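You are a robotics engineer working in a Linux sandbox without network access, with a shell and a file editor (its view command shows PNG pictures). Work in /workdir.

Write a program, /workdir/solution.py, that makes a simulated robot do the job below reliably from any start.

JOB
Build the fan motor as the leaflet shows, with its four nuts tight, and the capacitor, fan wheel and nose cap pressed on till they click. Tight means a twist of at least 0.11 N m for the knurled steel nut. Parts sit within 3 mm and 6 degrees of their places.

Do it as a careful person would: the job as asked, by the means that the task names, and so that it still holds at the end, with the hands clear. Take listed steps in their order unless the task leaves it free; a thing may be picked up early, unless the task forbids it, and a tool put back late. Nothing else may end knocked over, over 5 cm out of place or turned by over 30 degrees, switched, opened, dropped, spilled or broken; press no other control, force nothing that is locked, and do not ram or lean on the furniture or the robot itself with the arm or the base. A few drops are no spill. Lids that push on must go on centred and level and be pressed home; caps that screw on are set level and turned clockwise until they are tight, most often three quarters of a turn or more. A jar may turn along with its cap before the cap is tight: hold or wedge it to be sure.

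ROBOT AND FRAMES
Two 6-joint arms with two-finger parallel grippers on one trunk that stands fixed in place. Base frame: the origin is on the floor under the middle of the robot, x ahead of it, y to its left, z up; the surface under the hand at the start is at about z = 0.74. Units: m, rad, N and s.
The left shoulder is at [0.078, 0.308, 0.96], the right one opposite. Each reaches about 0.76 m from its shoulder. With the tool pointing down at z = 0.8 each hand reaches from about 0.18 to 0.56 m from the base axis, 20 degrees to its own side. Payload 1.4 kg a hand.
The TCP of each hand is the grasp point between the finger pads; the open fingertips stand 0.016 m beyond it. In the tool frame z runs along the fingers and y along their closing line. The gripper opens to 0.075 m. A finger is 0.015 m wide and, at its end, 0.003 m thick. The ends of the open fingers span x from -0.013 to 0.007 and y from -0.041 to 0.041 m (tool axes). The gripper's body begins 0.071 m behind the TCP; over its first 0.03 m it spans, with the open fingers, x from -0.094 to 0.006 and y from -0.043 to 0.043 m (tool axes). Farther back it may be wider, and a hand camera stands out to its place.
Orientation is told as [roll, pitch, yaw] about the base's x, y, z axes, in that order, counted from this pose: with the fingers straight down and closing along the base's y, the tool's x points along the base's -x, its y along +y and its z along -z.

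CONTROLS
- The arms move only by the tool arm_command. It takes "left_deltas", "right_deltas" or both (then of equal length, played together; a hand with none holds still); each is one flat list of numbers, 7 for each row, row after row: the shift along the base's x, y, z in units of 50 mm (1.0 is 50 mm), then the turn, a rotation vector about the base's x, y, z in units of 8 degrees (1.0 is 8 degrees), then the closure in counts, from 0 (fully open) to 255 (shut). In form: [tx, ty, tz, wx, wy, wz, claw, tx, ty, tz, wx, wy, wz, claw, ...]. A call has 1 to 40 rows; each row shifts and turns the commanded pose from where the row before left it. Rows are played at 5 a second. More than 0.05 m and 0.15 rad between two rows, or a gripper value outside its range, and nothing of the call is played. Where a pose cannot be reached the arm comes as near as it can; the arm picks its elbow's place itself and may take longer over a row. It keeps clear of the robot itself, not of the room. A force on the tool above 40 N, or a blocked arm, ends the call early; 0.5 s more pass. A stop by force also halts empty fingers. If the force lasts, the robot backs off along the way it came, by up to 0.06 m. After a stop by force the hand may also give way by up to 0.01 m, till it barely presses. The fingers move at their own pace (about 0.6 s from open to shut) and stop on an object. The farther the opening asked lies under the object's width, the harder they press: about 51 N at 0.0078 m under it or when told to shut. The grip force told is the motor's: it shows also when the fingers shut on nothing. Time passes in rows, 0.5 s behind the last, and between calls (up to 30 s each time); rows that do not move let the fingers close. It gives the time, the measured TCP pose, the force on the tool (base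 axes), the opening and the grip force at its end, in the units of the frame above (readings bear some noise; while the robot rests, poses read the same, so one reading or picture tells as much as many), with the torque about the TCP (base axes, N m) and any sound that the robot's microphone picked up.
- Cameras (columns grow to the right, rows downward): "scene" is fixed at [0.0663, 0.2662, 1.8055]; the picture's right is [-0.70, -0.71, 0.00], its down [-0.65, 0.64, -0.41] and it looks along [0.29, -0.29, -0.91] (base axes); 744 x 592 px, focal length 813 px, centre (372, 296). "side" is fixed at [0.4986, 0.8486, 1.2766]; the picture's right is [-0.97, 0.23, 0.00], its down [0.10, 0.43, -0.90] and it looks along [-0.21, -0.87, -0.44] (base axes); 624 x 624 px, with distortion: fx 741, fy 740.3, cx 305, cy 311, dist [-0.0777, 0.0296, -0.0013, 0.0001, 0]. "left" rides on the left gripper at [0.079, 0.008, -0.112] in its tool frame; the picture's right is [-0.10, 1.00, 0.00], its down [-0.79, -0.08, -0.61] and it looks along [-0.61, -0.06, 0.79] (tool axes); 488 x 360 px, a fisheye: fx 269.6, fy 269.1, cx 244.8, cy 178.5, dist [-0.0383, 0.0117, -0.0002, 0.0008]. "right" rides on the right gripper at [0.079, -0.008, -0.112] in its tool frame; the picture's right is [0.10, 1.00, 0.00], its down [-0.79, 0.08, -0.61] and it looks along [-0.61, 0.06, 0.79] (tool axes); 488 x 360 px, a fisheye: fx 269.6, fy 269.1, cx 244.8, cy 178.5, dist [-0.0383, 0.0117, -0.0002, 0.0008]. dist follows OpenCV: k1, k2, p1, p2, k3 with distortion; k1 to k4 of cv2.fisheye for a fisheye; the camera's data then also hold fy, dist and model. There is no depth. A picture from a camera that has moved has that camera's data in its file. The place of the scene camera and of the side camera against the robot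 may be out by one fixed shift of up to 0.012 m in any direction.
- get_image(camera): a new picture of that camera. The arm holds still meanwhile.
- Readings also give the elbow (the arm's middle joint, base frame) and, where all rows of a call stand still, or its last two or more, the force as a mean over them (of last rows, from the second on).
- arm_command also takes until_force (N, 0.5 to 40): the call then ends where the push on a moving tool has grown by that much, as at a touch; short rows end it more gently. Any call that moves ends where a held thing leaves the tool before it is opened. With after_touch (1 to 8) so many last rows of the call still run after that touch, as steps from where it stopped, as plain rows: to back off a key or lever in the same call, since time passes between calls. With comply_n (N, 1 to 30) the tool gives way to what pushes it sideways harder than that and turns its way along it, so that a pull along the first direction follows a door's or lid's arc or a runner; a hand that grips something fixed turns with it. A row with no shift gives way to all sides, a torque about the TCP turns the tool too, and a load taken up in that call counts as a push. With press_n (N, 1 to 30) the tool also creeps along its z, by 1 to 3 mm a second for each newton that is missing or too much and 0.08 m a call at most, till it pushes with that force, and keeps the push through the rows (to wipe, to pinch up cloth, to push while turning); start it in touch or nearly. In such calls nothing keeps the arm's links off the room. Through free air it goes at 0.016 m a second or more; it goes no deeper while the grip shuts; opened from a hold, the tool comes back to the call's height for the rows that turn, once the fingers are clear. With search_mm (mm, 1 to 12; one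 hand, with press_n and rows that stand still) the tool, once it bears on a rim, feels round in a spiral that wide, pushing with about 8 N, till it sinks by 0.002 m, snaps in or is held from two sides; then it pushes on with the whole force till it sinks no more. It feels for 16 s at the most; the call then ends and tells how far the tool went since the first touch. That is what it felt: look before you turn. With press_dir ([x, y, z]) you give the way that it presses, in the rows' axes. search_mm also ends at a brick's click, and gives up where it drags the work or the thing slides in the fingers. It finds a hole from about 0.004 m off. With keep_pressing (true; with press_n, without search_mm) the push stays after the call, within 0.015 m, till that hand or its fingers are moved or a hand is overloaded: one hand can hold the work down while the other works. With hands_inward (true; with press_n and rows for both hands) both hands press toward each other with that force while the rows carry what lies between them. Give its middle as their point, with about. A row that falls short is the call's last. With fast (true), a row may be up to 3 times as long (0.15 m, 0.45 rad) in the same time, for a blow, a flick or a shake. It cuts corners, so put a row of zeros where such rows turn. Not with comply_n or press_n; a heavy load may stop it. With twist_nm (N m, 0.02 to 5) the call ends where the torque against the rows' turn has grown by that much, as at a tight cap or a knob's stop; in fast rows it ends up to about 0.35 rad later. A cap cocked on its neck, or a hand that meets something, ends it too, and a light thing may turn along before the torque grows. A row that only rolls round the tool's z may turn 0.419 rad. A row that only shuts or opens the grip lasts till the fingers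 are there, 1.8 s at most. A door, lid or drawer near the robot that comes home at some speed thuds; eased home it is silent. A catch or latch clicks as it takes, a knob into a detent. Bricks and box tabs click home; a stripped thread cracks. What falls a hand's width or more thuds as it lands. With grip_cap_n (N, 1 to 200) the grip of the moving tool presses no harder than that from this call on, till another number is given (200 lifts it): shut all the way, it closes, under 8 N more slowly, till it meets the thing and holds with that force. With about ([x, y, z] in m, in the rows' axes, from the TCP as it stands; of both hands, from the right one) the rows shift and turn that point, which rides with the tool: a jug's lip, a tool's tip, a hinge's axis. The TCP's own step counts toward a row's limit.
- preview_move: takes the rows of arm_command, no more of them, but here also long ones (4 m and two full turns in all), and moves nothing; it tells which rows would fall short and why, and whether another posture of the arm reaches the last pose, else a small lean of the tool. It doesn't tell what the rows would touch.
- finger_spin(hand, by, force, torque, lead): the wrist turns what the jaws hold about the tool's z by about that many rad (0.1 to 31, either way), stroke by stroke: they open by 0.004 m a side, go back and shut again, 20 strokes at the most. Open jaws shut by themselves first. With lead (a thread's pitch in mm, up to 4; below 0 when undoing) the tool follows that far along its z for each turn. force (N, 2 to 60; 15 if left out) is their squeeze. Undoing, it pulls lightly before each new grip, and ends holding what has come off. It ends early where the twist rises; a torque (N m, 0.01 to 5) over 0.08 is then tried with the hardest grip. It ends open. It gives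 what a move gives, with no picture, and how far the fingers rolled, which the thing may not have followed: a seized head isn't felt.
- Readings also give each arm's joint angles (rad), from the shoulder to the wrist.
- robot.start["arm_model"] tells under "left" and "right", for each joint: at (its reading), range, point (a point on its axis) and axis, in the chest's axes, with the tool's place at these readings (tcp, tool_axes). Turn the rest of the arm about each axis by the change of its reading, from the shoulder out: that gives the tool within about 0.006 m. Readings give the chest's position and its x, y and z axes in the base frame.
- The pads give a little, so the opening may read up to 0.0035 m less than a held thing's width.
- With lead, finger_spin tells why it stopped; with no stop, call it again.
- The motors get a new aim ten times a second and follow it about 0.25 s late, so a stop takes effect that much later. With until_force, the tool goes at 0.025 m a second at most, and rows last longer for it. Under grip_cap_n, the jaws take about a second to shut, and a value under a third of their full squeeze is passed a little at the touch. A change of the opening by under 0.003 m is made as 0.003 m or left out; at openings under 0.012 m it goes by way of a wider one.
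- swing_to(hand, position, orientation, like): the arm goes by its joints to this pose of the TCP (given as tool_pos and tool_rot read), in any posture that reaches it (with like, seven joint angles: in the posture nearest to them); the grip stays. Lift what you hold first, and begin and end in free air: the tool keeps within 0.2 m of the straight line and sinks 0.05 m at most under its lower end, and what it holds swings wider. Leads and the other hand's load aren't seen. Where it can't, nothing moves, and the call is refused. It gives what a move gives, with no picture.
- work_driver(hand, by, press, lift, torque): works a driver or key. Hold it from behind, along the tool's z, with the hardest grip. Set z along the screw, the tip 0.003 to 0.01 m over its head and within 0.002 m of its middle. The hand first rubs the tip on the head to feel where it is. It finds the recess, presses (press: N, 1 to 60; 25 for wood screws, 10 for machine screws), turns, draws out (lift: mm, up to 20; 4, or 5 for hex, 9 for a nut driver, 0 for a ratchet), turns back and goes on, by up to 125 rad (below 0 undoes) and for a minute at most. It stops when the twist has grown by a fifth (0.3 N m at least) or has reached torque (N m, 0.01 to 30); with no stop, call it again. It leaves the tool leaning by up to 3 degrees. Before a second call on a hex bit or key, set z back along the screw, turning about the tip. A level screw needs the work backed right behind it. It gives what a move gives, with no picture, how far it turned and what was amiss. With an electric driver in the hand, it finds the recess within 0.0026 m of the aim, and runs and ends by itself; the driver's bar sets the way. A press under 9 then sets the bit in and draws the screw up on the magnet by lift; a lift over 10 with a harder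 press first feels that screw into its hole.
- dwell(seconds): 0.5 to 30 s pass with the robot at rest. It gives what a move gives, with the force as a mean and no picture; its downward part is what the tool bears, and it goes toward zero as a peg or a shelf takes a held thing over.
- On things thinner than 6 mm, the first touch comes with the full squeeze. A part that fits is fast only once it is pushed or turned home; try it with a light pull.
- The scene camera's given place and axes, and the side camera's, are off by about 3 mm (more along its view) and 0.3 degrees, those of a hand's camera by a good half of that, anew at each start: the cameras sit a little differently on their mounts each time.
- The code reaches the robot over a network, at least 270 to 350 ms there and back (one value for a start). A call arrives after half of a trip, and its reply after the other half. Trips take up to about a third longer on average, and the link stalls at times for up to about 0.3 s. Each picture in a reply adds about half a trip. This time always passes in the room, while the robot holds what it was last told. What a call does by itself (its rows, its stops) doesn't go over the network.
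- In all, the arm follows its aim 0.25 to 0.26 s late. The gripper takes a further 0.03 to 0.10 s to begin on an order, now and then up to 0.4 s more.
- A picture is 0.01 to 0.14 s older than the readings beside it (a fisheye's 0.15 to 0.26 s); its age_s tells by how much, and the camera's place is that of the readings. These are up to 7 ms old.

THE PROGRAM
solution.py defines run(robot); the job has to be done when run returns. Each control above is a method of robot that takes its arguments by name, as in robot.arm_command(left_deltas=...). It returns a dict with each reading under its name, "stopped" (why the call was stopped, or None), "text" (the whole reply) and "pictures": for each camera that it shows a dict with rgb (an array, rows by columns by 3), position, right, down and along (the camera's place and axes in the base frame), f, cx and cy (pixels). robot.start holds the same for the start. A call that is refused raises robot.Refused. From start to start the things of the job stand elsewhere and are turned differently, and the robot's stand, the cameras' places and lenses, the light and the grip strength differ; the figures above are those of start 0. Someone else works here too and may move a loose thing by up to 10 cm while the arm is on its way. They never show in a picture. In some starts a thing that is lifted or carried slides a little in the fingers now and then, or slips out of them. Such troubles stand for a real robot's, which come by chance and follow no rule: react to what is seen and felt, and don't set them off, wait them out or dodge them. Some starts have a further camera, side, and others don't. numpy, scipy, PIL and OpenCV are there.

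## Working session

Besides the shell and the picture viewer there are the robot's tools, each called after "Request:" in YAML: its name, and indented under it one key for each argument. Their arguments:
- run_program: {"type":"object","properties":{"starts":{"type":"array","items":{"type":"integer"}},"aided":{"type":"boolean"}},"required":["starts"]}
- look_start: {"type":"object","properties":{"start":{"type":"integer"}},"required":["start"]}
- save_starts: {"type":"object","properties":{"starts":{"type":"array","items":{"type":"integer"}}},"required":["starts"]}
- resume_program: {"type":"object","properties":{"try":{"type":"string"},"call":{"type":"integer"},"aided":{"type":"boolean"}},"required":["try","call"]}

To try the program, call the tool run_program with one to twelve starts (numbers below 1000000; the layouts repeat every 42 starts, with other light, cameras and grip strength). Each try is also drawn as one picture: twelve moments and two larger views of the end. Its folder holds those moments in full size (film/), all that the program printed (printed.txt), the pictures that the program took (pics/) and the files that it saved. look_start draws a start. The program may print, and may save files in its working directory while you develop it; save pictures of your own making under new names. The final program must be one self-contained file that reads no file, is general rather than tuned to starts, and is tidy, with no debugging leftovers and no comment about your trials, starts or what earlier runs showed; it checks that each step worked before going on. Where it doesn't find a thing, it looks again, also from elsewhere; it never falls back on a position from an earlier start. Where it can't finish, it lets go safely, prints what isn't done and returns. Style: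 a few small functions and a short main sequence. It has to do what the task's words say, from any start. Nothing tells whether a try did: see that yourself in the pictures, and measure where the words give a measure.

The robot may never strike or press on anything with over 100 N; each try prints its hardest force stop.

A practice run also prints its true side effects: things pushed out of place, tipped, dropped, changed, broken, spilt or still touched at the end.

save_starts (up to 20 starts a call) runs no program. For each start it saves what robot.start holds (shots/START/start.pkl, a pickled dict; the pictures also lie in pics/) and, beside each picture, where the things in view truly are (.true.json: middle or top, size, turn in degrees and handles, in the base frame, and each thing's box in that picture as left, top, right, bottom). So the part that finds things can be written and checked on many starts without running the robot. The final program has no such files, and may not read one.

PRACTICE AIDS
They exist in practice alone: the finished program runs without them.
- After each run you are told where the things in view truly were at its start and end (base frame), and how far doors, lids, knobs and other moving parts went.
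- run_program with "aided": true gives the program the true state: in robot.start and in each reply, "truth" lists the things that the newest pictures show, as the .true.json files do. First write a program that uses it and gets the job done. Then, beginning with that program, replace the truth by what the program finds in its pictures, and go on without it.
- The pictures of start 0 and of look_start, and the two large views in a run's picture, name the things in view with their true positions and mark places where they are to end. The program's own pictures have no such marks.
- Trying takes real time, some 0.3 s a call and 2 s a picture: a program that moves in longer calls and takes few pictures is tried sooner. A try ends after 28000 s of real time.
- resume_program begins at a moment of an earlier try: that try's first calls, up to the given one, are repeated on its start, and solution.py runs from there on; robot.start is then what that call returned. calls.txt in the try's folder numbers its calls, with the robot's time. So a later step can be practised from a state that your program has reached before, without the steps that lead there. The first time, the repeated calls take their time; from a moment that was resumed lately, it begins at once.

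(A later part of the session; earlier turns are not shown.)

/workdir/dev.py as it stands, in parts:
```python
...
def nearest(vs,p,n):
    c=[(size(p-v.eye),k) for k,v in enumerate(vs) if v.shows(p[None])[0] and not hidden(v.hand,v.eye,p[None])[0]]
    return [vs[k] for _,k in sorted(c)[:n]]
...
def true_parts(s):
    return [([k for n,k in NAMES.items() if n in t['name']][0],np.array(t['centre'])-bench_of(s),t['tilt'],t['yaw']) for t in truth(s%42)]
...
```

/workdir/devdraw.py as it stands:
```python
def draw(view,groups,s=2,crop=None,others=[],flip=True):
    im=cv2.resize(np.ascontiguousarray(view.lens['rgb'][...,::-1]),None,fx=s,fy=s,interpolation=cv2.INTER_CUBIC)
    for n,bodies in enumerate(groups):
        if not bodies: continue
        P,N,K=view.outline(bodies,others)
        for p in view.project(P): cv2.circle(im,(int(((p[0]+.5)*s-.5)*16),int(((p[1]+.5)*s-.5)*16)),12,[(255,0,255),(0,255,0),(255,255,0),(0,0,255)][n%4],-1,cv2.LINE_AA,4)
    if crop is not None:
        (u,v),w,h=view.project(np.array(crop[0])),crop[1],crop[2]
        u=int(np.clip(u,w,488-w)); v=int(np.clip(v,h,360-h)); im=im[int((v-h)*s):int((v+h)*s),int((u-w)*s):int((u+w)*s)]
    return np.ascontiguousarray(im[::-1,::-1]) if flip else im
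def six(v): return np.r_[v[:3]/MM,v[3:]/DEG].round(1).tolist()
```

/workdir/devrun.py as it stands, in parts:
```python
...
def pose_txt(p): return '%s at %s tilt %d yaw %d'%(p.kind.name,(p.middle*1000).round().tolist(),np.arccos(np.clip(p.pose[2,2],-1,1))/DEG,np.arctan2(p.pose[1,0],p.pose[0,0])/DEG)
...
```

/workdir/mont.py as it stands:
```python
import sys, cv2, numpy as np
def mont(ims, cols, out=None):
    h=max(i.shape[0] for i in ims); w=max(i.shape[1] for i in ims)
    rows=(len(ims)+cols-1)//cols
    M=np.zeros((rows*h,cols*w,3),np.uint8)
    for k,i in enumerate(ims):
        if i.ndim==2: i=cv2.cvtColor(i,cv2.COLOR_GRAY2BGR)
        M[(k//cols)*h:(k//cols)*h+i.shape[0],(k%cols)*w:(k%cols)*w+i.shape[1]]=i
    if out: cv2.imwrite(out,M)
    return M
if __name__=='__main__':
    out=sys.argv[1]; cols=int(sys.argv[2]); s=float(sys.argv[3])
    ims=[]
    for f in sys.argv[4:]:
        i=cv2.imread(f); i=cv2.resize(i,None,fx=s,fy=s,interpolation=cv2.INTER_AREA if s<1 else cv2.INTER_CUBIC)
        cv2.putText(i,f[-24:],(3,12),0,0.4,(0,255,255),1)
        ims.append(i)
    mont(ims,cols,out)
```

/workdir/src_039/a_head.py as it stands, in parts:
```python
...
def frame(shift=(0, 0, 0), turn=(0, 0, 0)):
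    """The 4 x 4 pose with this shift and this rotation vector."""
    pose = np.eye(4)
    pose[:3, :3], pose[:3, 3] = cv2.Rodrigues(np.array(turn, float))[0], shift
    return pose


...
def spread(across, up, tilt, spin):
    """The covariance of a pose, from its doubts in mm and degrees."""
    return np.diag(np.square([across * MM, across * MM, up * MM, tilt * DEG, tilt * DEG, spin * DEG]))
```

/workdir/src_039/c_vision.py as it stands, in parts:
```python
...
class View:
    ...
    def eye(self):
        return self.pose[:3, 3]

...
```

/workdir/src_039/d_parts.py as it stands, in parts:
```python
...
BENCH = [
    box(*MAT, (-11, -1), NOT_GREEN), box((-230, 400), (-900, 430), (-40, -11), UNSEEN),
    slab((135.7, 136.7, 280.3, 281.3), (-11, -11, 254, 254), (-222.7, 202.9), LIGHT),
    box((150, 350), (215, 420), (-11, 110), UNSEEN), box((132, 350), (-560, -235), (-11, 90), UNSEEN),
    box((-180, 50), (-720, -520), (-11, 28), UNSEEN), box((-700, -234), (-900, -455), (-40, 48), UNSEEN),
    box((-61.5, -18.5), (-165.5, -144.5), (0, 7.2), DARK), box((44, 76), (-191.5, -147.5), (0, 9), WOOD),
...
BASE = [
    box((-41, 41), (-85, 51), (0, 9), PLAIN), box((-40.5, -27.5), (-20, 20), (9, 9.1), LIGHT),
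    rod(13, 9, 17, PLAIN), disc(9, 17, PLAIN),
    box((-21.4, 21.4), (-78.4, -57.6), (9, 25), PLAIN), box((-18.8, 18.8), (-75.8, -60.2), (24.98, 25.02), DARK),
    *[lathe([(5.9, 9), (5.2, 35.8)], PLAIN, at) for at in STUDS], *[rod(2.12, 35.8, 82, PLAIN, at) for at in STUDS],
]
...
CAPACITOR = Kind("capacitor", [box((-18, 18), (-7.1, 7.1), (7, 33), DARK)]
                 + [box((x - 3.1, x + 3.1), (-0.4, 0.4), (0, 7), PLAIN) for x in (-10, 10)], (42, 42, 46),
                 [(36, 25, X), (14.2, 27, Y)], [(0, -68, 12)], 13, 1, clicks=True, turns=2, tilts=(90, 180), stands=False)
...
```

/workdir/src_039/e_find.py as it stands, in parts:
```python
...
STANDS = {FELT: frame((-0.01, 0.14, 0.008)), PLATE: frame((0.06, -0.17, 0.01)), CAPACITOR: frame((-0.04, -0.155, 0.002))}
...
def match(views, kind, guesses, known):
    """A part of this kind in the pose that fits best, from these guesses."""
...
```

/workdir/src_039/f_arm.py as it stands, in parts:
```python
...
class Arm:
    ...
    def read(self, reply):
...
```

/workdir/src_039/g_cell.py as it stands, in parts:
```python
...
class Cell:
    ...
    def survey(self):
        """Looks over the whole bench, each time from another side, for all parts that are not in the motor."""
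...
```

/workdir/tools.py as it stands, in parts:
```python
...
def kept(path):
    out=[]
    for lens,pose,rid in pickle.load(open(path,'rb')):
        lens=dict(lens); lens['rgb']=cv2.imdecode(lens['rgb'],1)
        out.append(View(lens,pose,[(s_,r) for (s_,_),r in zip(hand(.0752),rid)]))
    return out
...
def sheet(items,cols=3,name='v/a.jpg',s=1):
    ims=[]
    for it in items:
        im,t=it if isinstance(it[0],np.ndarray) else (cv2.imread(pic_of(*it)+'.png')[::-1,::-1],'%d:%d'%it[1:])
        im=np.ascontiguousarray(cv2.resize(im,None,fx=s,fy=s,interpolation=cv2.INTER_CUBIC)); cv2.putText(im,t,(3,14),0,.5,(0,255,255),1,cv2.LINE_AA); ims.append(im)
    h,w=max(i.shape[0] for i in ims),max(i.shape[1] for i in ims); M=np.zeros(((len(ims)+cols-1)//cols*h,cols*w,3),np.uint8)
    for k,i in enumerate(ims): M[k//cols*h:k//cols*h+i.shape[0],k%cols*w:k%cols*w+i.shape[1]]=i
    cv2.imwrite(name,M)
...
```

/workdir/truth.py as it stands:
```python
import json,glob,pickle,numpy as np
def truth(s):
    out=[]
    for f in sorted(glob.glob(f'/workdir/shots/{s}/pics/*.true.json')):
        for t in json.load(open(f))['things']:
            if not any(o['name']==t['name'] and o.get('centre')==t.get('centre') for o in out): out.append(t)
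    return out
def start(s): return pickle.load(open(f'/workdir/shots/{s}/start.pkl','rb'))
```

```bash
cd /workdir && cat > t97.py <<'E'
exec(open('dev.py').read())
log=print
items=[]
for f in ('views_30','views_81','views_107'):
    vs=kept(f'runs/039_start943862/{f}.pkl'); p=np.array([-.05,-.154,.02])
    for v in nearest(vs,p,3):
        items.append((draw(v,[],3.3,(p,60,60)),f))
    known=[(BENCH,np.eye(4)),(BASE,np.eye(4))]
    for dx in (0,-.006,-.013):
        part=match(vs,CAPACITOR,[(frame(X*dx)@STANDS[CAPACITOR],spread(2,1,2,5))],known)
        print(f,dx,pose_txt(part),'%.2f'%part.quality, part.pose[:3,3].round(4))
sheet(items,3)
for s in range(42):
    for k,p,tilt,yaw in true_parts(s):
        if k is CAPACITOR and tilt<45: print(s,(p*1000).round(1),tilt,yaw)
E
python3 t97.py
```

```text
views_30 0 capacitor at [-43.0, -153.0, 22.0] tilt 3 yaw 4 0.24 [-0.0428 -0.1519  0.002 ]
views_30 -0.006 capacitor at [-46.0, -154.0, 22.0] tilt 3 yaw 5 0.27 [-0.0465 -0.1524  0.0021]
views_30 -0.013 capacitor at [-53.0, -153.0, 22.0] tilt 2 yaw 0 0.48 [-0.0533 -0.1522  0.0016]
views_81 0 capacitor at [-41.0, -154.0, 22.0] tilt 0 yaw 4 0.24 [-0.0407 -0.1536  0.002 ]
views_81 -0.006 capacitor at [-53.0, -154.0, 22.0] tilt 1 yaw 0 0.55 [-0.0527 -0.1539  0.0018]
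views_81 -0.013 capacitor at [-53.0, -154.0, 22.0] tilt 0 yaw 0 0.55 [-0.0529 -0.1539  0.0019]
views_107 0 capacitor at [-40.0, -153.0, 22.0] tilt 0 yaw 0 0.24 [-0.0404 -0.1528  0.0024]
views_107 -0.006 capacitor at [-53.0, -153.0, 23.0] tilt 1 yaw 0 0.58 [-0.0529 -0.1535  0.0026]
views_107 -0.013 capacitor at [-53.0, -153.0, 23.0] tilt 1 yaw 0 0.58 [-0.0531 -0.1535  0.0027]
4 [ -40. -155.   18.] 0 -90.0
10 [ -40. -155.   18.] 0 -90.0
12 [ -40. -155.   18.] 0 -90.0
15 [ -40. -155.   18.] 0 -90.0
25 [ -40. -155.   18.] 0 -90.0
26 [ -40. -155.   18.] 0 -90.0
30 [ -40. -155.   18.] 0 -90.0
35 [ -40. -155.   18.] 0 -90.0
38 [ -53. -153.   19.] 0 -90.0
41 [ -40. -155.   18.] 0 -90.0
```

View /workdir/v/a.jpg

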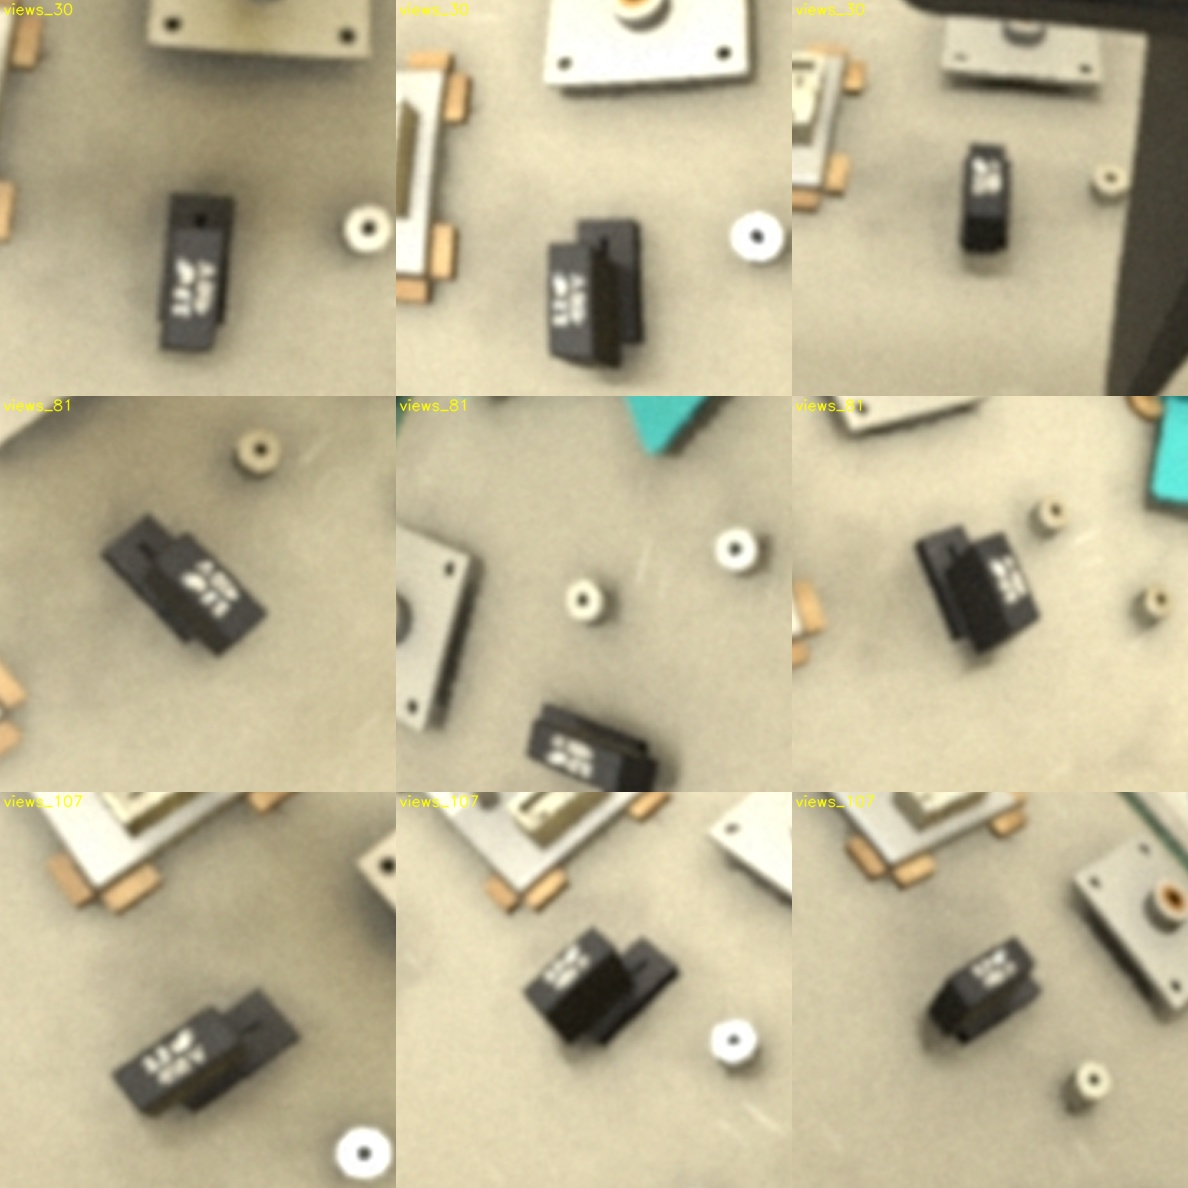

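```bash
cd /workdir && python3 - <<'E'
import glob,re,os
d={}
for f in glob.glob('runs/0*_start*'):
    r,s=re.match(r'runs/(\d+)_start(\d+)',f).groups(); s=int(s)
    if os.path.exists(f+'/ck_16cap.pkl'): d.setdefault(s%42,[]).append(r)
print({k:v for k,v in sorted(d.items())})
print('never finished',[k for k in range(42) if k not in d])
sv={}
for f in glob.glob('runs/0*_start*'):
    r,s=re.match(r'runs/(\d+)_start(\d+)',f).groups(); s=int(s)
    if glob.glob(f+'/views_*.pkl') or os.path.exists(f+'/survey.pkl'): sv.setdefault(s%42,[]).append(r)
print('never surveyed',[k for k in range(42) if k not in sv])
E
cat ed.py; grep -n "STANDS" src/*.py tools.py
```

```text
{0: ['035'], 1: ['035'], 3: ['039'], 5: ['039'], 7: ['038'], 9: ['039'], 14: ['039'], 15: ['038'], 16: ['035', '039'], 17: ['039', '039'], 18: ['038'], 19: ['038'], 20: ['037'], 22: ['037', '039'], 24: ['037'], 26: ['039'], 30: ['039', '035'], 31: ['038'], 32: ['038'], 36: ['038'], 37: ['037'], 38: ['039'], 40: ['035', '039']}
never finished [2, 4, 6, 8, 10, 11, 12, 13, 21, 23, 25, 27, 28, 29, 33, 34, 35, 39, 41]
never surveyed [34]
def sub(f,a,b,n=1):
    f=f if '.' in f else __import__('glob').glob('/workdir/src/%s*.py'%f)[0]
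    s=open(f).read(); assert s.count(a)>=1,(f,a); assert n==0 or s.count(a)==n,(f,a,s.count(a)); open(f,'w').write(s.replace(a,b))
def between(f,a,b,new):
    f=f if '.' in f else __import__('glob').glob('/workdir/src/%s*.py'%f)[0]
    s=open(f).read(); i=s.index(a); j=s.index(b,i) if b else len(s); open(f,'w').write(s[:i]+new+s[j:])
src/e_find.py:6:STANDS = {FELT: frame((-0.01, 0.14, 0.008)), PLATE: frame((0.06, -0.17, 0.01)), CAPACITOR: frame((-0.04, -0.155, 0.002))}
src/e_find.py:166:    if kind in STANDS:
src/e_find.py:167:        part = match(views, kind, [(STANDS[kind], spread(2, 1, 2, 5))], known)
src/e_find.py:168:        if part.quality > (LIKELY if hard else 0.45) and size((part.pose - STANDS[kind])[:2, 3]) < 3 * MM:
src/e_find.py:170:        places.append(STANDS[kind][:3, 3])
tools.py:32:    if k in (FELT,PLATE): return STANDS[k]
```

```bash
cd /workdir && awk '/===== 16cap/{f=1} f' runs/039_start8913/log.txt | grep -vE "look q|motor q|cross" | cut -c1-150 | head -110
```

```text
===== 16cap
MOVE seat 3.5 nose cap at [-69.0, -441.0, 2.0] tilt 0 yaw 0 right head -29 lean 25 q [-0.5, 0.7, 0.2, 0.2, -0.0, 0.1] -> right head 14 lean 24 q [0.5,
  refit nose cap q 0.84 n 43 [-1.0, 0.1, -0.0, 0.0, -0.0, -0.3]
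  other   own 0.68
   settle [-0.1, 0.3, -0.0] lead [-0.   0.2  0.2 -0.4  0.1 -0.2]
  refit nose cap q 0.69 n 36 [-1.1, 0.0, -0.0, -0.0, -0.0, 0.0]
   settle [-0.0, -0.8, 0.3] lead [-0.1  0.2  0.1 -0.4  0.1 -0.2]
  gap 22.5 force 57.0
  refit nose cap q 0.62 n 20 [-0.1, 0.1, -0.0, -0.1, -0.2, -0.0]
  hold off plan [-0.4, 0.0, -0.1, 0.1, -0.2, 0.2]
  watch firm 0.38 n 37 [0.0, 0.1, -0.0, 0.0, -0.0, -0.0] slid 0.48 [0.2, -0.1, 1.1, 3.5, 6.1, -0.2]
  far 0.55 [5.3, -2.9, 1.3, -15.5, -27.4, 1.0]
  watch firm 0.47 n 38 [0.1, -0.0, 0.1, -0.0, 0.0, -0.0] slid 0.52 [-0.0, -0.0, 0.8, -0.7, 2.9, 0.1]
   settle [65.0, 30.3, 17.8] lead [-0.   2.5 -2.5  2.5 -0.  -0. ]
  watch firm 0.50 n 37 [-0.0, 0.0, 0.0, 0.0, 0.0, -0.0] slid 0.51 [-0.0, -0.0, 0.1, 0.1, -0.3, -0.3]
   settle [65.9, 30.2, 21.1] lead [-0.1  2.5 -2.5  2.5  0.  -0.2]
  hover [0. 0.] [-63.5, -29.1, -11.5, 3.1, -6.4, 0.1]
  eased [-65.3, -31.2, -20.6, 2.6, -5.2, 0.0] [6.7 3.6 1.2] False
  watch firm 0.55 n 38 [-0.0, 0.0, 0.0, 0.0, 0.0, -0.0] slid 0.57 [-0.1, -0.0, 0.3, -0.2, 0.8, 0.1]
   settle [65.0, 31.0, 17.7] lead [ 0.1  2.5 -2.5  2.5 -0.1 -0.1]
  watch firm 0.58 n 38 [0.0, -0.0, 0.1, 0.0, -0.0, -0.0] slid 0.59 [-0.0, -0.0, 0.6, -0.4, 1.6, -0.0]
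   settle [64.3, 29.4, 18.3] lead [-0.   2.5 -2.5  2.5  0.1  0. ]
  hover [-1.  0.] [-61.8, -28.2, -8.7, 3.2, -6.9, 0.2]
  eased [-64.1, -30.4, -19.6, 2.7, -5.5, 0.1] [7.2 4.1 0. ] False
  watch firm 0.50 n 38 [-0.0, 0.0, 0.0, -0.0, 0.0, -0.0] slid 0.52 [-0.0, -0.1, 0.4, -0.5, 2.0, 0.1]
   settle [65.4, 30.4, 17.4] lead [-0.1  2.5 -2.5  2.5 -0.  -0.2]
  watch firm 0.54 n 37 [-0.0, -0.1, -0.0, -0.0, 0.0, -0.0] slid 0.51 [-0.1, -0.0, 0.0, -0.2, 0.7, -0.3]
   settle [65.6, 31.9, 17.7] lead [ 0.   2.5 -2.5  2.5  0.1 -0.3]
  hover [1. 0.] [-63.1, -30.7, -8.0, 3.1, -6.8, -0.0]
  eased [-66.0, -31.2, -20.2, 2.7, -5.4, 0.1] [7.5 3.5 0.3] False
  watch firm 0.54 n 37 [0.0, -0.0, 0.0, -0.0, 0.0, -0.0] slid 0.57 [-0.0, -0.0, 0.8, -0.7, 2.8, -0.2]
   settle [65.1, 30.2, 17.9] lead [-0.1  2.5 -2.5  2.5  0.2  0.1]
  watch firm 0.57 n 36 [-0.0, -0.0, 0.0, 0.0, -0.0, -0.0] slid 0.55 [-0.1, -0.0, 0.1, 0.0, 0.0, 0.3]
   settle [65.4, 30.9, 20.0] lead [-0.1  2.5 -2.5  2.5  0.1  0.1]
  hover [0. 0.] [-62.9, -29.7, -10.4, 3.1, -6.6, -0.0]
  eased [-64.9, -31.0, -19.6, 2.7, -5.5, -0.1] [-4.2 -1.8 -1.6] False
  watch firm 0.55 n 37 [-0.0, 0.1, 0.0, 0.0, 0.0, -0.0] slid 0.53 [-0.1, -0.0, 0.4, -0.3, 1.3, 0.1]
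   settle [65.4, 32.0, 18.7] lead [-0.   2.5 -2.5  2.5  0.1 -0.2]
  watch firm 0.60 n 36 [0.0, -0.0, 0.0, 0.0, -0.0, -0.0] slid 0.62 [-0.1, -0.0, 0.3, -0.0, 0.1, -0.1]
   settle [66.5, 30.7, 17.9] lead [-0.1  2.5 -2.5  2.5  0.1 -0.1]
  hover [0.  0.8] [-64.1, -29.6, -8.2, 3.2, -6.7, 0.2]
  eased [-65.1, -31.3, -17.4, 2.7, -5.7, 0.1] [3.1 1.8 0.4] False
  watch firm 0.61 n 36 [0.0, 0.0, 0.1, 0.0, -0.0, 0.0] slid 0.60 [-0.0, 0.0, 0.4, -0.1, 0.3, 0.7]
   settle [65.1, 30.9, 19.1] lead [-0.1  2.5 -2.5  2.5  0.1 -0.2]
  watch firm 0.58 n 36 [0.0, -0.0, 0.0, 0.0, -0.0, -0.0] slid 0.59 [-0.1, -0.0, 0.3, 0.0, -0.2, -0.2]
   settle [65.6, 31.2, 18.5] lead [-0.   2.5 -2.5  2.5 -0.  -0.2]
  hover [ 0.  -0.8] [-63.0, -30.0, -8.8, 3.3, -6.9, 0.1]
  eased [-64.5, -30.2, -17.9, 2.9, -5.8, 0.1] [-10.   -4.2  -2. ] False
  watch firm 0.59 n 36 [-0.0, 0.0, 0.0, 0.0, 0.0, 0.0] slid 0.58 [-0.1, 0.0, 0.4, -0.2, 1.0, 0.8]
   settle [64.1, 29.9, 20.0] lead [-0.2  2.5 -2.5  2.5 -0.   0. ]
  watch firm 0.61 n 36 [0.0, -0.0, 0.0, 0.0, -0.0, -0.0] slid 0.61 [-0.1, -0.0, 0.2, 0.0, -0.0, -0.1]
   settle [63.6, 30.7, 17.9] lead [-0.   2.5 -2.5  2.5 -0.1  0.1]
  hover [-2.  0.] [-61.1, -29.5, -8.3, 3.3, -6.9, 0.0]
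  eased [-62.8, -29.3, -16.4, 2.9, -5.9, 0.1] [-5.4 -3.3 -1.2] False
  watch firm 0.64 n 36 [-0.0, -0.0, 0.0, -0.0, 0.0, -0.0] slid 0.59 [-0.0, -0.0, 0.3, -0.4, 1.5, -0.0]
   settle [68.1, 32.3, 19.3] lead [-0.1  2.5 -2.5  2.5 -0.1 -0.1]
  watch firm 0.55 n 35 [-0.0, -0.1, -0.0, 0.0, -0.0, -0.0] slid 0.53 [-0.0, -0.0, -0.1, 0.2, -0.8, 0.1]
   settle [67.8, 31.5, 20.9] lead [-0.2  2.5 -2.5  2.5  0.1 -0.2]
  hover [2. 0.] [-65.4, -30.4, -11.2, 3.1, -6.6, 0.1]
  eased [-66.4, -31.9, -18.2, 2.7, -5.5, -0.0] [-1.  -0.8  0.9] False
TROUBLE the nose cap does not go in call 1115
CHECKPOINT trouble1115 call 1115 t 2627.5 real 5478 cpu 289
  watch firm 0.53 n 36 [-0.0, 0.1, -0.0, 0.0, -0.0, 0.0] slid 0.56 [-0.1, 0.1, 0.0, -0.3, -0.4, 0.2]
   settle [-0.7, 0.3, -0.1] lead [ 0.   0.6 -0.9  0.5 -0.2 -0.1]
  again nose cap at [-73.0, -440.0, 2.0] tilt 0 yaw 0 q 0.59
MOVE seat 5.3 nose cap at [-73.0, -440.0, 2.0] tilt 0 yaw 0 right head -30 lean 25 q [-0.5, 0.7, 0.2, 0.2, -0.0, 0.1] -> right head 44 lean 24 q [0.4,
  refit nose cap q 0.82 n 28 [-1.1, -0.2, 0.0, 0.0, 0.0, -0.8]
  other   own 0.60
   settle [-0.2, 0.8, -0.1] lead [-0.   0.3 -0.1 -0.2 -0.  -0.1]
  refit nose cap q 0.76 n 29 [-0.9, 0.2, -0.0, 0.0, -0.0, 0.0]
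   settle [0.0, -0.0, 0.2] lead [-0.   0.3 -0.2  0.  -0.  -0.1]
  gap 22.3 force 56.7
  refit nose cap q 0.62 n 20 [-0.2, 0.1, -0.3, -0.1, -0.1, -0.0]
  hold off plan [0.2, 0.0, -0.0, 0.0, -0.0, 0.1]
  watch firm 0.35 n 38 [0.0, 0.1, -0.0, 0.0, -0.0, -0.0] slid 0.52 [0.2, -0.1, 1.8, -2.1, -3.5, -0.3]
  watch firm 0.51 n 35 [-0.0, 0.0, -0.1, 0.0, 0.0, -0.0] slid 0.51 [0.1, 0.2, -0.5, -0.6, 0.7, -0.5]
   settle [0.9, 0.2, 1.1] lead [-0.1  0.1 -0.8  0.3  0.3 -0.4]
  watch firm 0.52 n 35 [0.0, -0.0, -0.1, -0.0, 0.0, -0.0] slid 0.52 [0.2, 0.2, -0.5, -0.6, 0.6, -0.2]
   settle [-0.2, 0.5, -0.2] lead [-0.   0.1 -0.7  0.1  0.3 -0.3]
  hover [0. 0.] [0.2, -0.5, 9.7, -0.0, 0.1, 0.1]
  sink to 1.5 [0.2, 0.0, 6.3, 0.1, -0.2, 0.2] [6.7 1.5 5.3]
  rubbed      [0.6, 0.7, 6.7, 0.2, -0.3, 0.3] [8.  4.4 7.1]
  rubbed      [0.2, 0.0, 4.8, 0.4, -0.2, 0.4] [9.5 4.2 4.3]
  press 3 [-0.3, 0.4, 3.4, 0.2, 0.1, 0.4] [-9.  -4.8  2.5] False
  HEARD snap call 1154
  press 6 [-0.3, 0.3, 1.9, 0.2, 0.1, 0.3] [ 4.9  1.1 10.1] True
  eased [0.4, 0.8, 3.2, 0.3, 0.1, 0.3] [5.8 2.  4.8] True
  seated q 0.77 n 42 lift 1.4 [0.2, -0.2, 1.4, -0.2, -0.1, 0.0]
CHECKPOINT 16cap call 1159 t 2707.8 real 5648 cpu 294
```

```bash
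cd /workdir && awk '/===== 16cap/{f=1} f' runs/039_start698054/log.txt | grep -vE "look q|motor q|cross" | cut -c1-130 | head -42; echo; awk '/===== 01cap/{f=1} /===== 02/{f=0} f' runs/039_start698054/log.txt | grep -vE "look q|motor q|cross|press " | cut -c1-150 | head -75
```

```text
===== 16cap
MOVE seat 4.1 nose cap at [-128.0, -394.0, 13.0] tilt 0 yaw 0 right head 0 lean 30 q [-0.3, 0.4, 0.8, -0.1, 0.1, -0.3] -> right he
  refit nose cap q 0.44 n 43 [-0.7, -0.1, -0.0, -0.0, -0.0, -0.4]
  other nose cap at [-128.0, -395.0, 9.0] tilt 119 yaw 91 0.23 own 0.36
   settle [0.1, 0.3, -0.3] lead [ 0.2  0.2 -0.  -0.2  0.1 -0.1]
  refit nose cap q 0.47 n 47 [-0.9, -0.0, -0.0, 0.0, -0.0, 0.1]
   settle [-0.7, -0.7, -0.7] lead [ 0.   0.2  0.1 -0.4  0.2 -0.2]
  gap 22.6 force 52.2
  refit nose cap q 0.59 n 24 [0.0, -0.0, 0.0, -0.0, -0.2, -0.0]
  hold off plan [0.8, -0.0, 0.3, -0.1, -0.3, -0.1]
  watch firm 0.42 n 40 [0.0, -0.1, 0.0, -0.0, -0.0, -0.0] slid 0.43 [0.0, -0.1, 0.1, -0.0, -1.1, -0.0]
  watch firm 0.45 n 40 [-0.1, 0.0, -0.0, 0.0, 0.0, -0.0] slid 0.48 [-0.1, -0.0, -0.0, 1.7, -1.6, -0.2]
   settle [0.3, 0.5, 0.6] lead [ 0.1 -0.2  0.1 -0.3 -0.2  0.3]
  watch firm 0.44 n 40 [-0.1, 0.1, -0.0, 0.1, 0.0, -0.0] slid 0.46 [-0.0, -0.1, 0.0, 5.4, -5.5, -0.0]
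   settle [-0.8, -0.3, -1.6] lead [ 0.1 -0.   0.4 -0.5 -0.2  0. ]
  hover [0. 0.] [0.8, 0.4, 11.1, 0.2, -0.1, -0.2]
  sink to 1.5 [0.1, -0.2, 5.2, 0.2, -0.2, -0.1] [4.1 3.1 8.9]
  rubbed      [3.6, 2.0, 5.6, 0.6, -0.9, -0.1] [6.2 2.8 8.5]
  rubbed      [2.8, 1.6, 5.7, 0.4, -0.8, 0.1] [4.6 3.1 8.1]
  press 3 [3.0, 0.9, 4.4, 0.7, -1.0, 0.0] [-7.4 -5.2  6.4] False
  press 6 [2.9, 0.7, 3.4, 0.5, -1.0, -0.0] [-5.5 -3.3  8.8] False
  press 9 [1.8, 1.7, 2.6, 0.3, -0.8, -0.0] [-4.2 -3.2 13.2] False
  press 12 [1.5, 1.7, 1.3, 0.5, -0.9, 0.0] [-0.2 -0.6 18.2] False
  press 15 [0.7, -0.1, -0.5, 0.3, -0.6, -0.1] [-0.9 -0.5 20.9] False
  press 18 [-0.3, -0.1, -2.3, -0.1, 0.0, -0.1] [-3.1 -2.6 20.8] False
  press 21 [0.6, 0.7, -6.2, -0.1, 0.2, -0.0] [-1.6 -0.5 19.1] False
  press 24 [1.2, 1.6, -7.4, 0.2, -0.2, 0.1] [-2.3 -0.2 23.6] False
  eased [6.6, 3.8, 2.7, 1.1, -1.6, -0.0] [10.5  6.5  3.1] False
  watch firm 0.42 n 40 [0.0, 0.0, 0.2, 0.0, -0.0, 0.0] slid 0.50 [0.0, -0.1, 0.4, 5.7, -5.7, -1.1]
  far 0.48 [-4.5, -5.1, 3.4, -23.1, 22.2, 1.7]
   settle [0.4, 0.6, 0.2] lead [ 0.1  0.1 -0.3 -0.2 -0.3 -0.1]
  watch firm 0.44 n 40 [0.1, -0.0, 0.2, 0.0, -0.0, 0.0] slid 0.47 [0.0, -0.1, 0.4, 2.0, -2.1, 0.1]
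   settle [-0.2, -0.4, -0.2] lead [ 0.   0.1 -0.3 -0.  -0.2 -0.2]
  hover [-1.  0.] [0.3, 0.4, 9.7, -0.0, -0.1, -0.1]
  sink to 1.5 [0.2, 0.6, 4.6, 0.1, -0.3, -0.1] [7.3 4.2 6.6]
  rubbed      [3.7, 0.7, 5.2, 0.2, -0.8, -0.1] [6.3 4.1 2.7]
  rubbed      [0.3, 0.2, 4.8, -0.0, -0.0, 0.3] [-0.6 -1.8  1.4]
  press 3 [-0.4, 0.6, 2.9, 0.1, -0.1, 0.1] [-10.1  -5.5   3.4] False
  press 6 [-0.1, 0.5, 2.4, 0.1, -0.2, 0.1] [ 4.3  1.1 11.2] False
  press 9 [-0.4, 0.5, 1.1, 0.1, -0.2, 0.1] [-1.1 -1.8 12. ] False
  press 12 [-0.1, 0.5, 0.3, 0.1, -0.2, 0.1] [ 0.9  1.  16.3] False
  press 15 [-0.6, -0.2, -1.0, -0.0, 0.0, 0.0] [-0.3 -0.5 19.1] False

===== 01capacitor
MOVE mat 20.8 capacitor at [-173.0, -132.0, 7.0] tilt 90 yaw 96 right head 6 lean -20 q [0.4, 1.0, -0.2, 1.1, 0.1, 0.3] -> right head 90 lean -19 q [0
  refit capacitor q 0.58 n 93 [0.5, 1.3, 0.1, 0.7, 1.1, 0.2]
  other   own 0.53
  ends capacitor 0.54 37.6 | 0.58 38.2 |
TROUBLE the capacitor lies in another way call 58
CHECKPOINT trouble58 call 58 t 140.2 real 236 cpu 39
MOVE hand 12.6 capacitor at [-173.0, -131.0, 7.0] tilt 89 yaw 97 left head 7 lean 30 q [-1.1, 1.1, -0.6, 0.9, 0.5, -1.1] -> left head 59 lean -59 q [-
  refit capacitor q 0.81 n 65 [-0.5, -1.3, 0.1, -0.8, -0.4, -0.1]
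  other   own 0.71
   settle [-0.4, 0.7, -0.4] lead [-0.1  0.2  0.2 -0.5  0.3 -0. ]
  refit capacitor q 0.89 n 69 [0.1, 0.2, 0.0, -0.3, -0.2, 0.0]
   settle [0.0, 0.9, -0.8] lead [-0.1  0.1  0.4 -0.7  0.3 -0. ]
  gap 36.0 force 51.8
  refit capacitor q 0.84 n 68 [-0.1, -0.0, 0.2, 0.0, -0.0, 0.1]
  hold off plan [0.2, 0.1, 0.5, -0.1, -0.0, -0.1]
  watch firm 0.85 n 65 [0.0, -0.0, 0.0, -0.0, 0.0, 0.0] slid 0.86 [-0.0, -0.0, 0.1, -0.0, 0.1, 0.2]
  watch firm 0.58 n 64 [-0.0, 0.0, 0.0, 0.0, -0.0, -0.0] slid 0.58 [0.0, 0.2, 0.4, -0.1, 0.0, -0.2]
MOVE seat 4.7 capacitor at [-224.0, 10.0, 145.0] tilt 3 yaw 149 right head -30 lean 20 q [0.9, 0.4, -0.0, 1.1, -0.4, 1.5] -> right head 0 lean 16 q [0
  refit capacitor q 0.81 n 49 [-0.6, 0.7, -0.1, -0.1, 0.2, -0.6]
   settle [-0.4, 0.5, -0.8] lead [ 0.   0.3 -0.  -0.1 -0.2  0.5]
  refit capacitor q 0.79 n 56 [-0.0, -0.2, 0.3, 0.1, 0.1, -0.4]
   settle [-0.4, -0.4, -0.6] lead [ 0.   0.2  0.3 -0.4 -0.2  0.3]
  gap 14.1 force 52.4
  refit capacitor q 0.81 n 46 [0.0, -0.1, 0.4, -0.4, -0.3, -0.1]
  hold off plan [-0.1, -0.1, 0.3, 0.2, -0.5, 0.0]
  watch firm 0.84 n 46 [0.0, 0.1, 0.1, -0.1, 0.0, -0.1] slid 0.86 [-0.1, 0.0, 0.3, -0.1, 0.9, -0.2]
  watch firm 0.66 n 46 [0.0, -0.0, 0.1, -0.1, -0.1, -0.0] slid 0.74 [-0.3, -0.0, 0.5, -0.1, -3.0, -0.1]
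   settle [0.3, 0.3, 0.3] lead [ 0.   0.1  0.3 -0.5  0.2 -0.3]
  watch firm 0.69 n 46 [-0.0, 0.0, -0.1, 0.0, 0.0, -0.1] slid 0.70 [-0.0, 0.0, -0.0, 0.0, 0.7, -0.1]
   settle [-0.4, -0.1, 0.4] lead [ 0.  -0.2  0.7 -0.8  0.1 -0.3]
  hover [0. 0.] [0.2, 0.1, 15.6, -0.0, 0.3, 0.0]
  sink to 8.0 [-0.0, 0.1, 8.2, 0.0, 0.2, 0.0] [0.5 0.6 0.1]
  sink to 2.2 [0.5, -0.5, 2.7, 0.1, -0.4, 0.0] [5.4 1.7 0.1]
  sink to 1.0 [-0.0, 0.6, 0.3, 0.2, -0.4, 0.1] [1.3 2.1 1.6]
  eased [0.3, -0.5, -0.8, -0.2, 0.0, 0.1] [-9.8 -4.4  0.2] False
  watch firm 0.77 n 45 [-0.0, 0.1, -0.0, -0.0, 0.0, -0.0] slid 0.77 [-0.1, 0.0, 0.0, 0.0, 0.2, -0.1]
   settle [-0.3, 0.5, 0.8] lead [ 0.   0.1 -0.  -0.1  0.1  0.1]
  watch firm 0.73 n 45 [-0.0, 0.1, -0.0, 0.0, 0.0, 0.0] slid 0.74 [-0.1, 0.1, 0.1, 0.0, 0.3, 0.1]
   settle [0.5, -1.0, -0.3] lead [-0.   0.2  0.2 -0.7  0.   0.1]
  hover [-1.  0.] [-0.6, 1.1, 9.3, 0.1, 0.1, 0.2]
  sink to 1.0 [-0.9, -0.7, 4.9, 0.0, 0.0, -0.0] [ 6.4  4.3 10.3]
  rubbed      [-1.2, 0.7, 4.9, 0.5, 0.5, -0.0] [ 5.8  3.4 10.7]
  rubbed      [-1.3, 0.8, 4.4, 0.5, 0.5, -0.1] [-9.7 -5.1  8.1]
  eased [-0.9, 0.8, 4.1, 0.3, 0.1, 0.0] [ 4.6  2.3 11.6] False
  watch firm 0.77 n 45 [-0.0, 0.0, -0.0, -0.0, 0.0, -0.0] slid 0.78 [-0.1, 0.0, -0.0, -0.0, 0.3, -0.1]
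   settle [-0.1, -0.5, 0.5] lead [-0.   0.2  0.1 -0.6 -0.1  0. ]
  watch firm 0.75 n 44 [-0.0, 0.0, -0.0, 0.0, 0.0, 0.0] slid 0.75 [-0.1, 0.1, 0.1, 0.0, 0.5, 0.1]
   settle [-0.1, 0.1, 1.2] lead [ 0.   0.3 -0.2 -0.1 -0.1 -0.2]
  hover [1. 0.] [0.1, -0.1, 7.8, 0.1, -0.1, -0.2]
  sink to 1.0 [-0.1, -0.3, 0.3, 0.2, -0.0, 0.1] [-9.3 -6.2 -0.6]
  eased [0.6, -0.3, -1.5, -0.3, 0.0, -0.0] [-8.7 -4.8 -0.2] False
  watch firm 0.78 n 44 [0.0, 0.0, 0.0, -0.0, 0.0, 0.0] slid 0.80 [-0.0, 0.0, 0.2, 0.0, 1.1, 0.1]
   settle [-1.2, -0.1, -1.7] lead [ 0.1 -0.1  0.4 -0.5  0.2 -0.2]
  watch firm 0.81 n 44 [-0.0, -0.0, -0.0, -0.0, 0.0, -0.0] slid 0.81 [-0.1, -0.0, 0.1, -0.1, 0.6, 0.0]
   settle [0.5, 0.3, 0.3] lead [ 0.  -0.1  0.5 -0.6  0.3 -0.2]
  hover [0. 0.] [-0.5, -0.6, 8.7, -0.3, 0.0, -0.1]
  sink to 1.0 [0.7, 0.1, 0.1, 0.4, -0.2, 0.1] [5.3 3.  0.8]
  eased [0.6, 0.4, -0.6, -0.1, -0.0, 0.3] [-4.6 -2.4 -0.5] False
  watch firm 0.78 n 44 [0.0, 0.0, 0.0, 0.0, 0.0, 0.0] slid 0.80 [-0.0, 0.0, 0.1, 0.0, 0.7, 0.1]
   settle [-0.6, -0.8, -2.3] lead [ 0.1 -0.2  0.8 -0.8 -0.1  0.2]
  watch firm 0.85 n 44 [0.0, 0.0, -0.0, 0.0, 0.0, 0.0] slid 0.85 [-0.0, 0.0, 0.1, 0.0, 0.6, 0.2]
   settle [-0.4, 0.6, 0.5] lead [ 0.1 -0.2  0.8 -0.8 -0.2  0.2]
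  hover [0.  0.8] [0.3, -0.5, 8.5, 0.1, 0.1, 0.1]
  sink to 1.0 [0.4, -0.3, 1.4, 0.1, -0.2, 0.1] [1.6 1.  2. ]
  eased [0.3, -0.5, -1.5, -0.2, -0.5, -0.1] [0.8 0.8 2.6] False
  watch firm 0.79 n 44 [0.0, -0.0, 0.0, -0.1, 0.0, 0.0] slid 0.80 [-0.1, -0.0, 0.2, -0.1, 0.5, 0.2]
   settle [-0.1, -0.4, -1.4] lead [-0.   0.2 -0.3  0.1  0.1  0.1]
  watch firm 0.79 n 44 [-0.0, -0.0, 0.0, -0.0, 0.0, -0.0] slid 0.79 [-0.1, -0.0, 0.1, -0.0, 0.3, -0.1]
   settle [-0.1, 0.4, -1.0] lead [ 0.   0.2 -0.3  0.1  0.2 -0. ]
  hover [ 0.  -0.8] [0.1, -0.4, 10.0, -0.1, -0.1, -0.2]
  sink to 1.0 [1.0, 0.6, 3.1, 0.2, -0.2, -0.1] [-0.6 -0.2  2.1]
  eased [0.4, 0.6, -0.7, 0.1, 0.1, -0.0] [ 6.7  3.7 -0.3] False
  watch firm 0.80 n 44 [-0.0, -0.0, 0.0, -0.0, -0.0, 0.0] slid 0.80 [-0.1, -0.0, 0.1, -0.0, 0.3, 0.1]
   settle [0.2, -0.2, -1.5] lead [ 0.1 -0.  -0.1 -0.2  0.   0.1]
```

```bash
cd /workdir && python3 - <<'E'
import glob,re
for f in sorted(glob.glob('runs/03[5-9]_start*/log.txt')):
    L=open(f).read().split('\n'); step=''
    for i,l in enumerate(L):
        if l.startswith('====='): step=l[6:]
        if l.startswith('  far '):
            m=re.match(r'  watch firm (\S+) n (\d+).*slid (\S+)',L[i-1]); q=float(l.split()[1])
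            if not m: continue
            a,n,b=float(m[1]),int(m[2]),float(m[3]); fit=b if b>max(.4,1.3*a+.05) else a
            if q>max(.42,1.35*fit):
                nxt=[re.match(r'  watch firm (\S+) n (\d+).*slid (\S+)',x) or x for x in L[i+1:i+25] if x.startswith(('  watch','TROUBLE','  seated'))][:3]
                print(f[5:].split('/')[0],step,a,b,n,l[2:],'|',[ (x[1],x[3]) if not isinstance(x,str) else x[:28] for x in nxt])
E
```

```text
036_start211 11nut 0.37 0.52 42 far 0.56 [-0.6, -2.0, 2.1, -7.4, 2.1, -0.1] | [('0.70', '0.72'), ('0.53', '0.53'), ('0.59', '0.55')]
036_start242 11nut 0.41 0.58 34 far 0.58 [-0.6, -2.3, 1.5, -12.0, 3.4, -0.5] | [('0.68', '0.71'), ('0.68', '0.71'), ('0.57', '0.58')]
036_start268 01capacitor 0.21 0.39 83 far 0.53 [-2.6, -0.2, 1.5, -0.0, 4.1, 0.6] | [('0.58', '0.59')]
038_start124 01capacitor 0.35 0.46 90 far 0.58 [0.1, -2.0, -15.5, -12.7, 49.7, -5.4] | [('0.64', '0.69')]
038_start124 01capacitor 0.39 0.45 80 far 0.54 [0.1, 19.4, -6.4, 25.3, 0.4, 0.5] | ['TROUBLE the right arm stoppe']
039_start20134 04rotor 0.42 0.42 166 far 0.57 [1.4, 0.4, -13.1, 1.4, -3.1, -2.5] | [('0.58', '0.60'), ('0.60', '0.62'), '  seated q 0.62 n 68 lift -0']
039_start8913 04rotor 0.22 0.22 138 far 0.57 [-0.6, -0.4, -36.5, -0.2, -0.0, -0.7] | [('0.58', '0.58'), ('0.58', '0.56'), ('0.40', '0.48')]
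039_start8913 16cap 0.38 0.48 37 far 0.55 [5.3, -2.9, 1.3, -15.5, -27.4, 1.0] | [('0.47', '0.52'), ('0.50', '0.51'), ('0.55', '0.57')]
```

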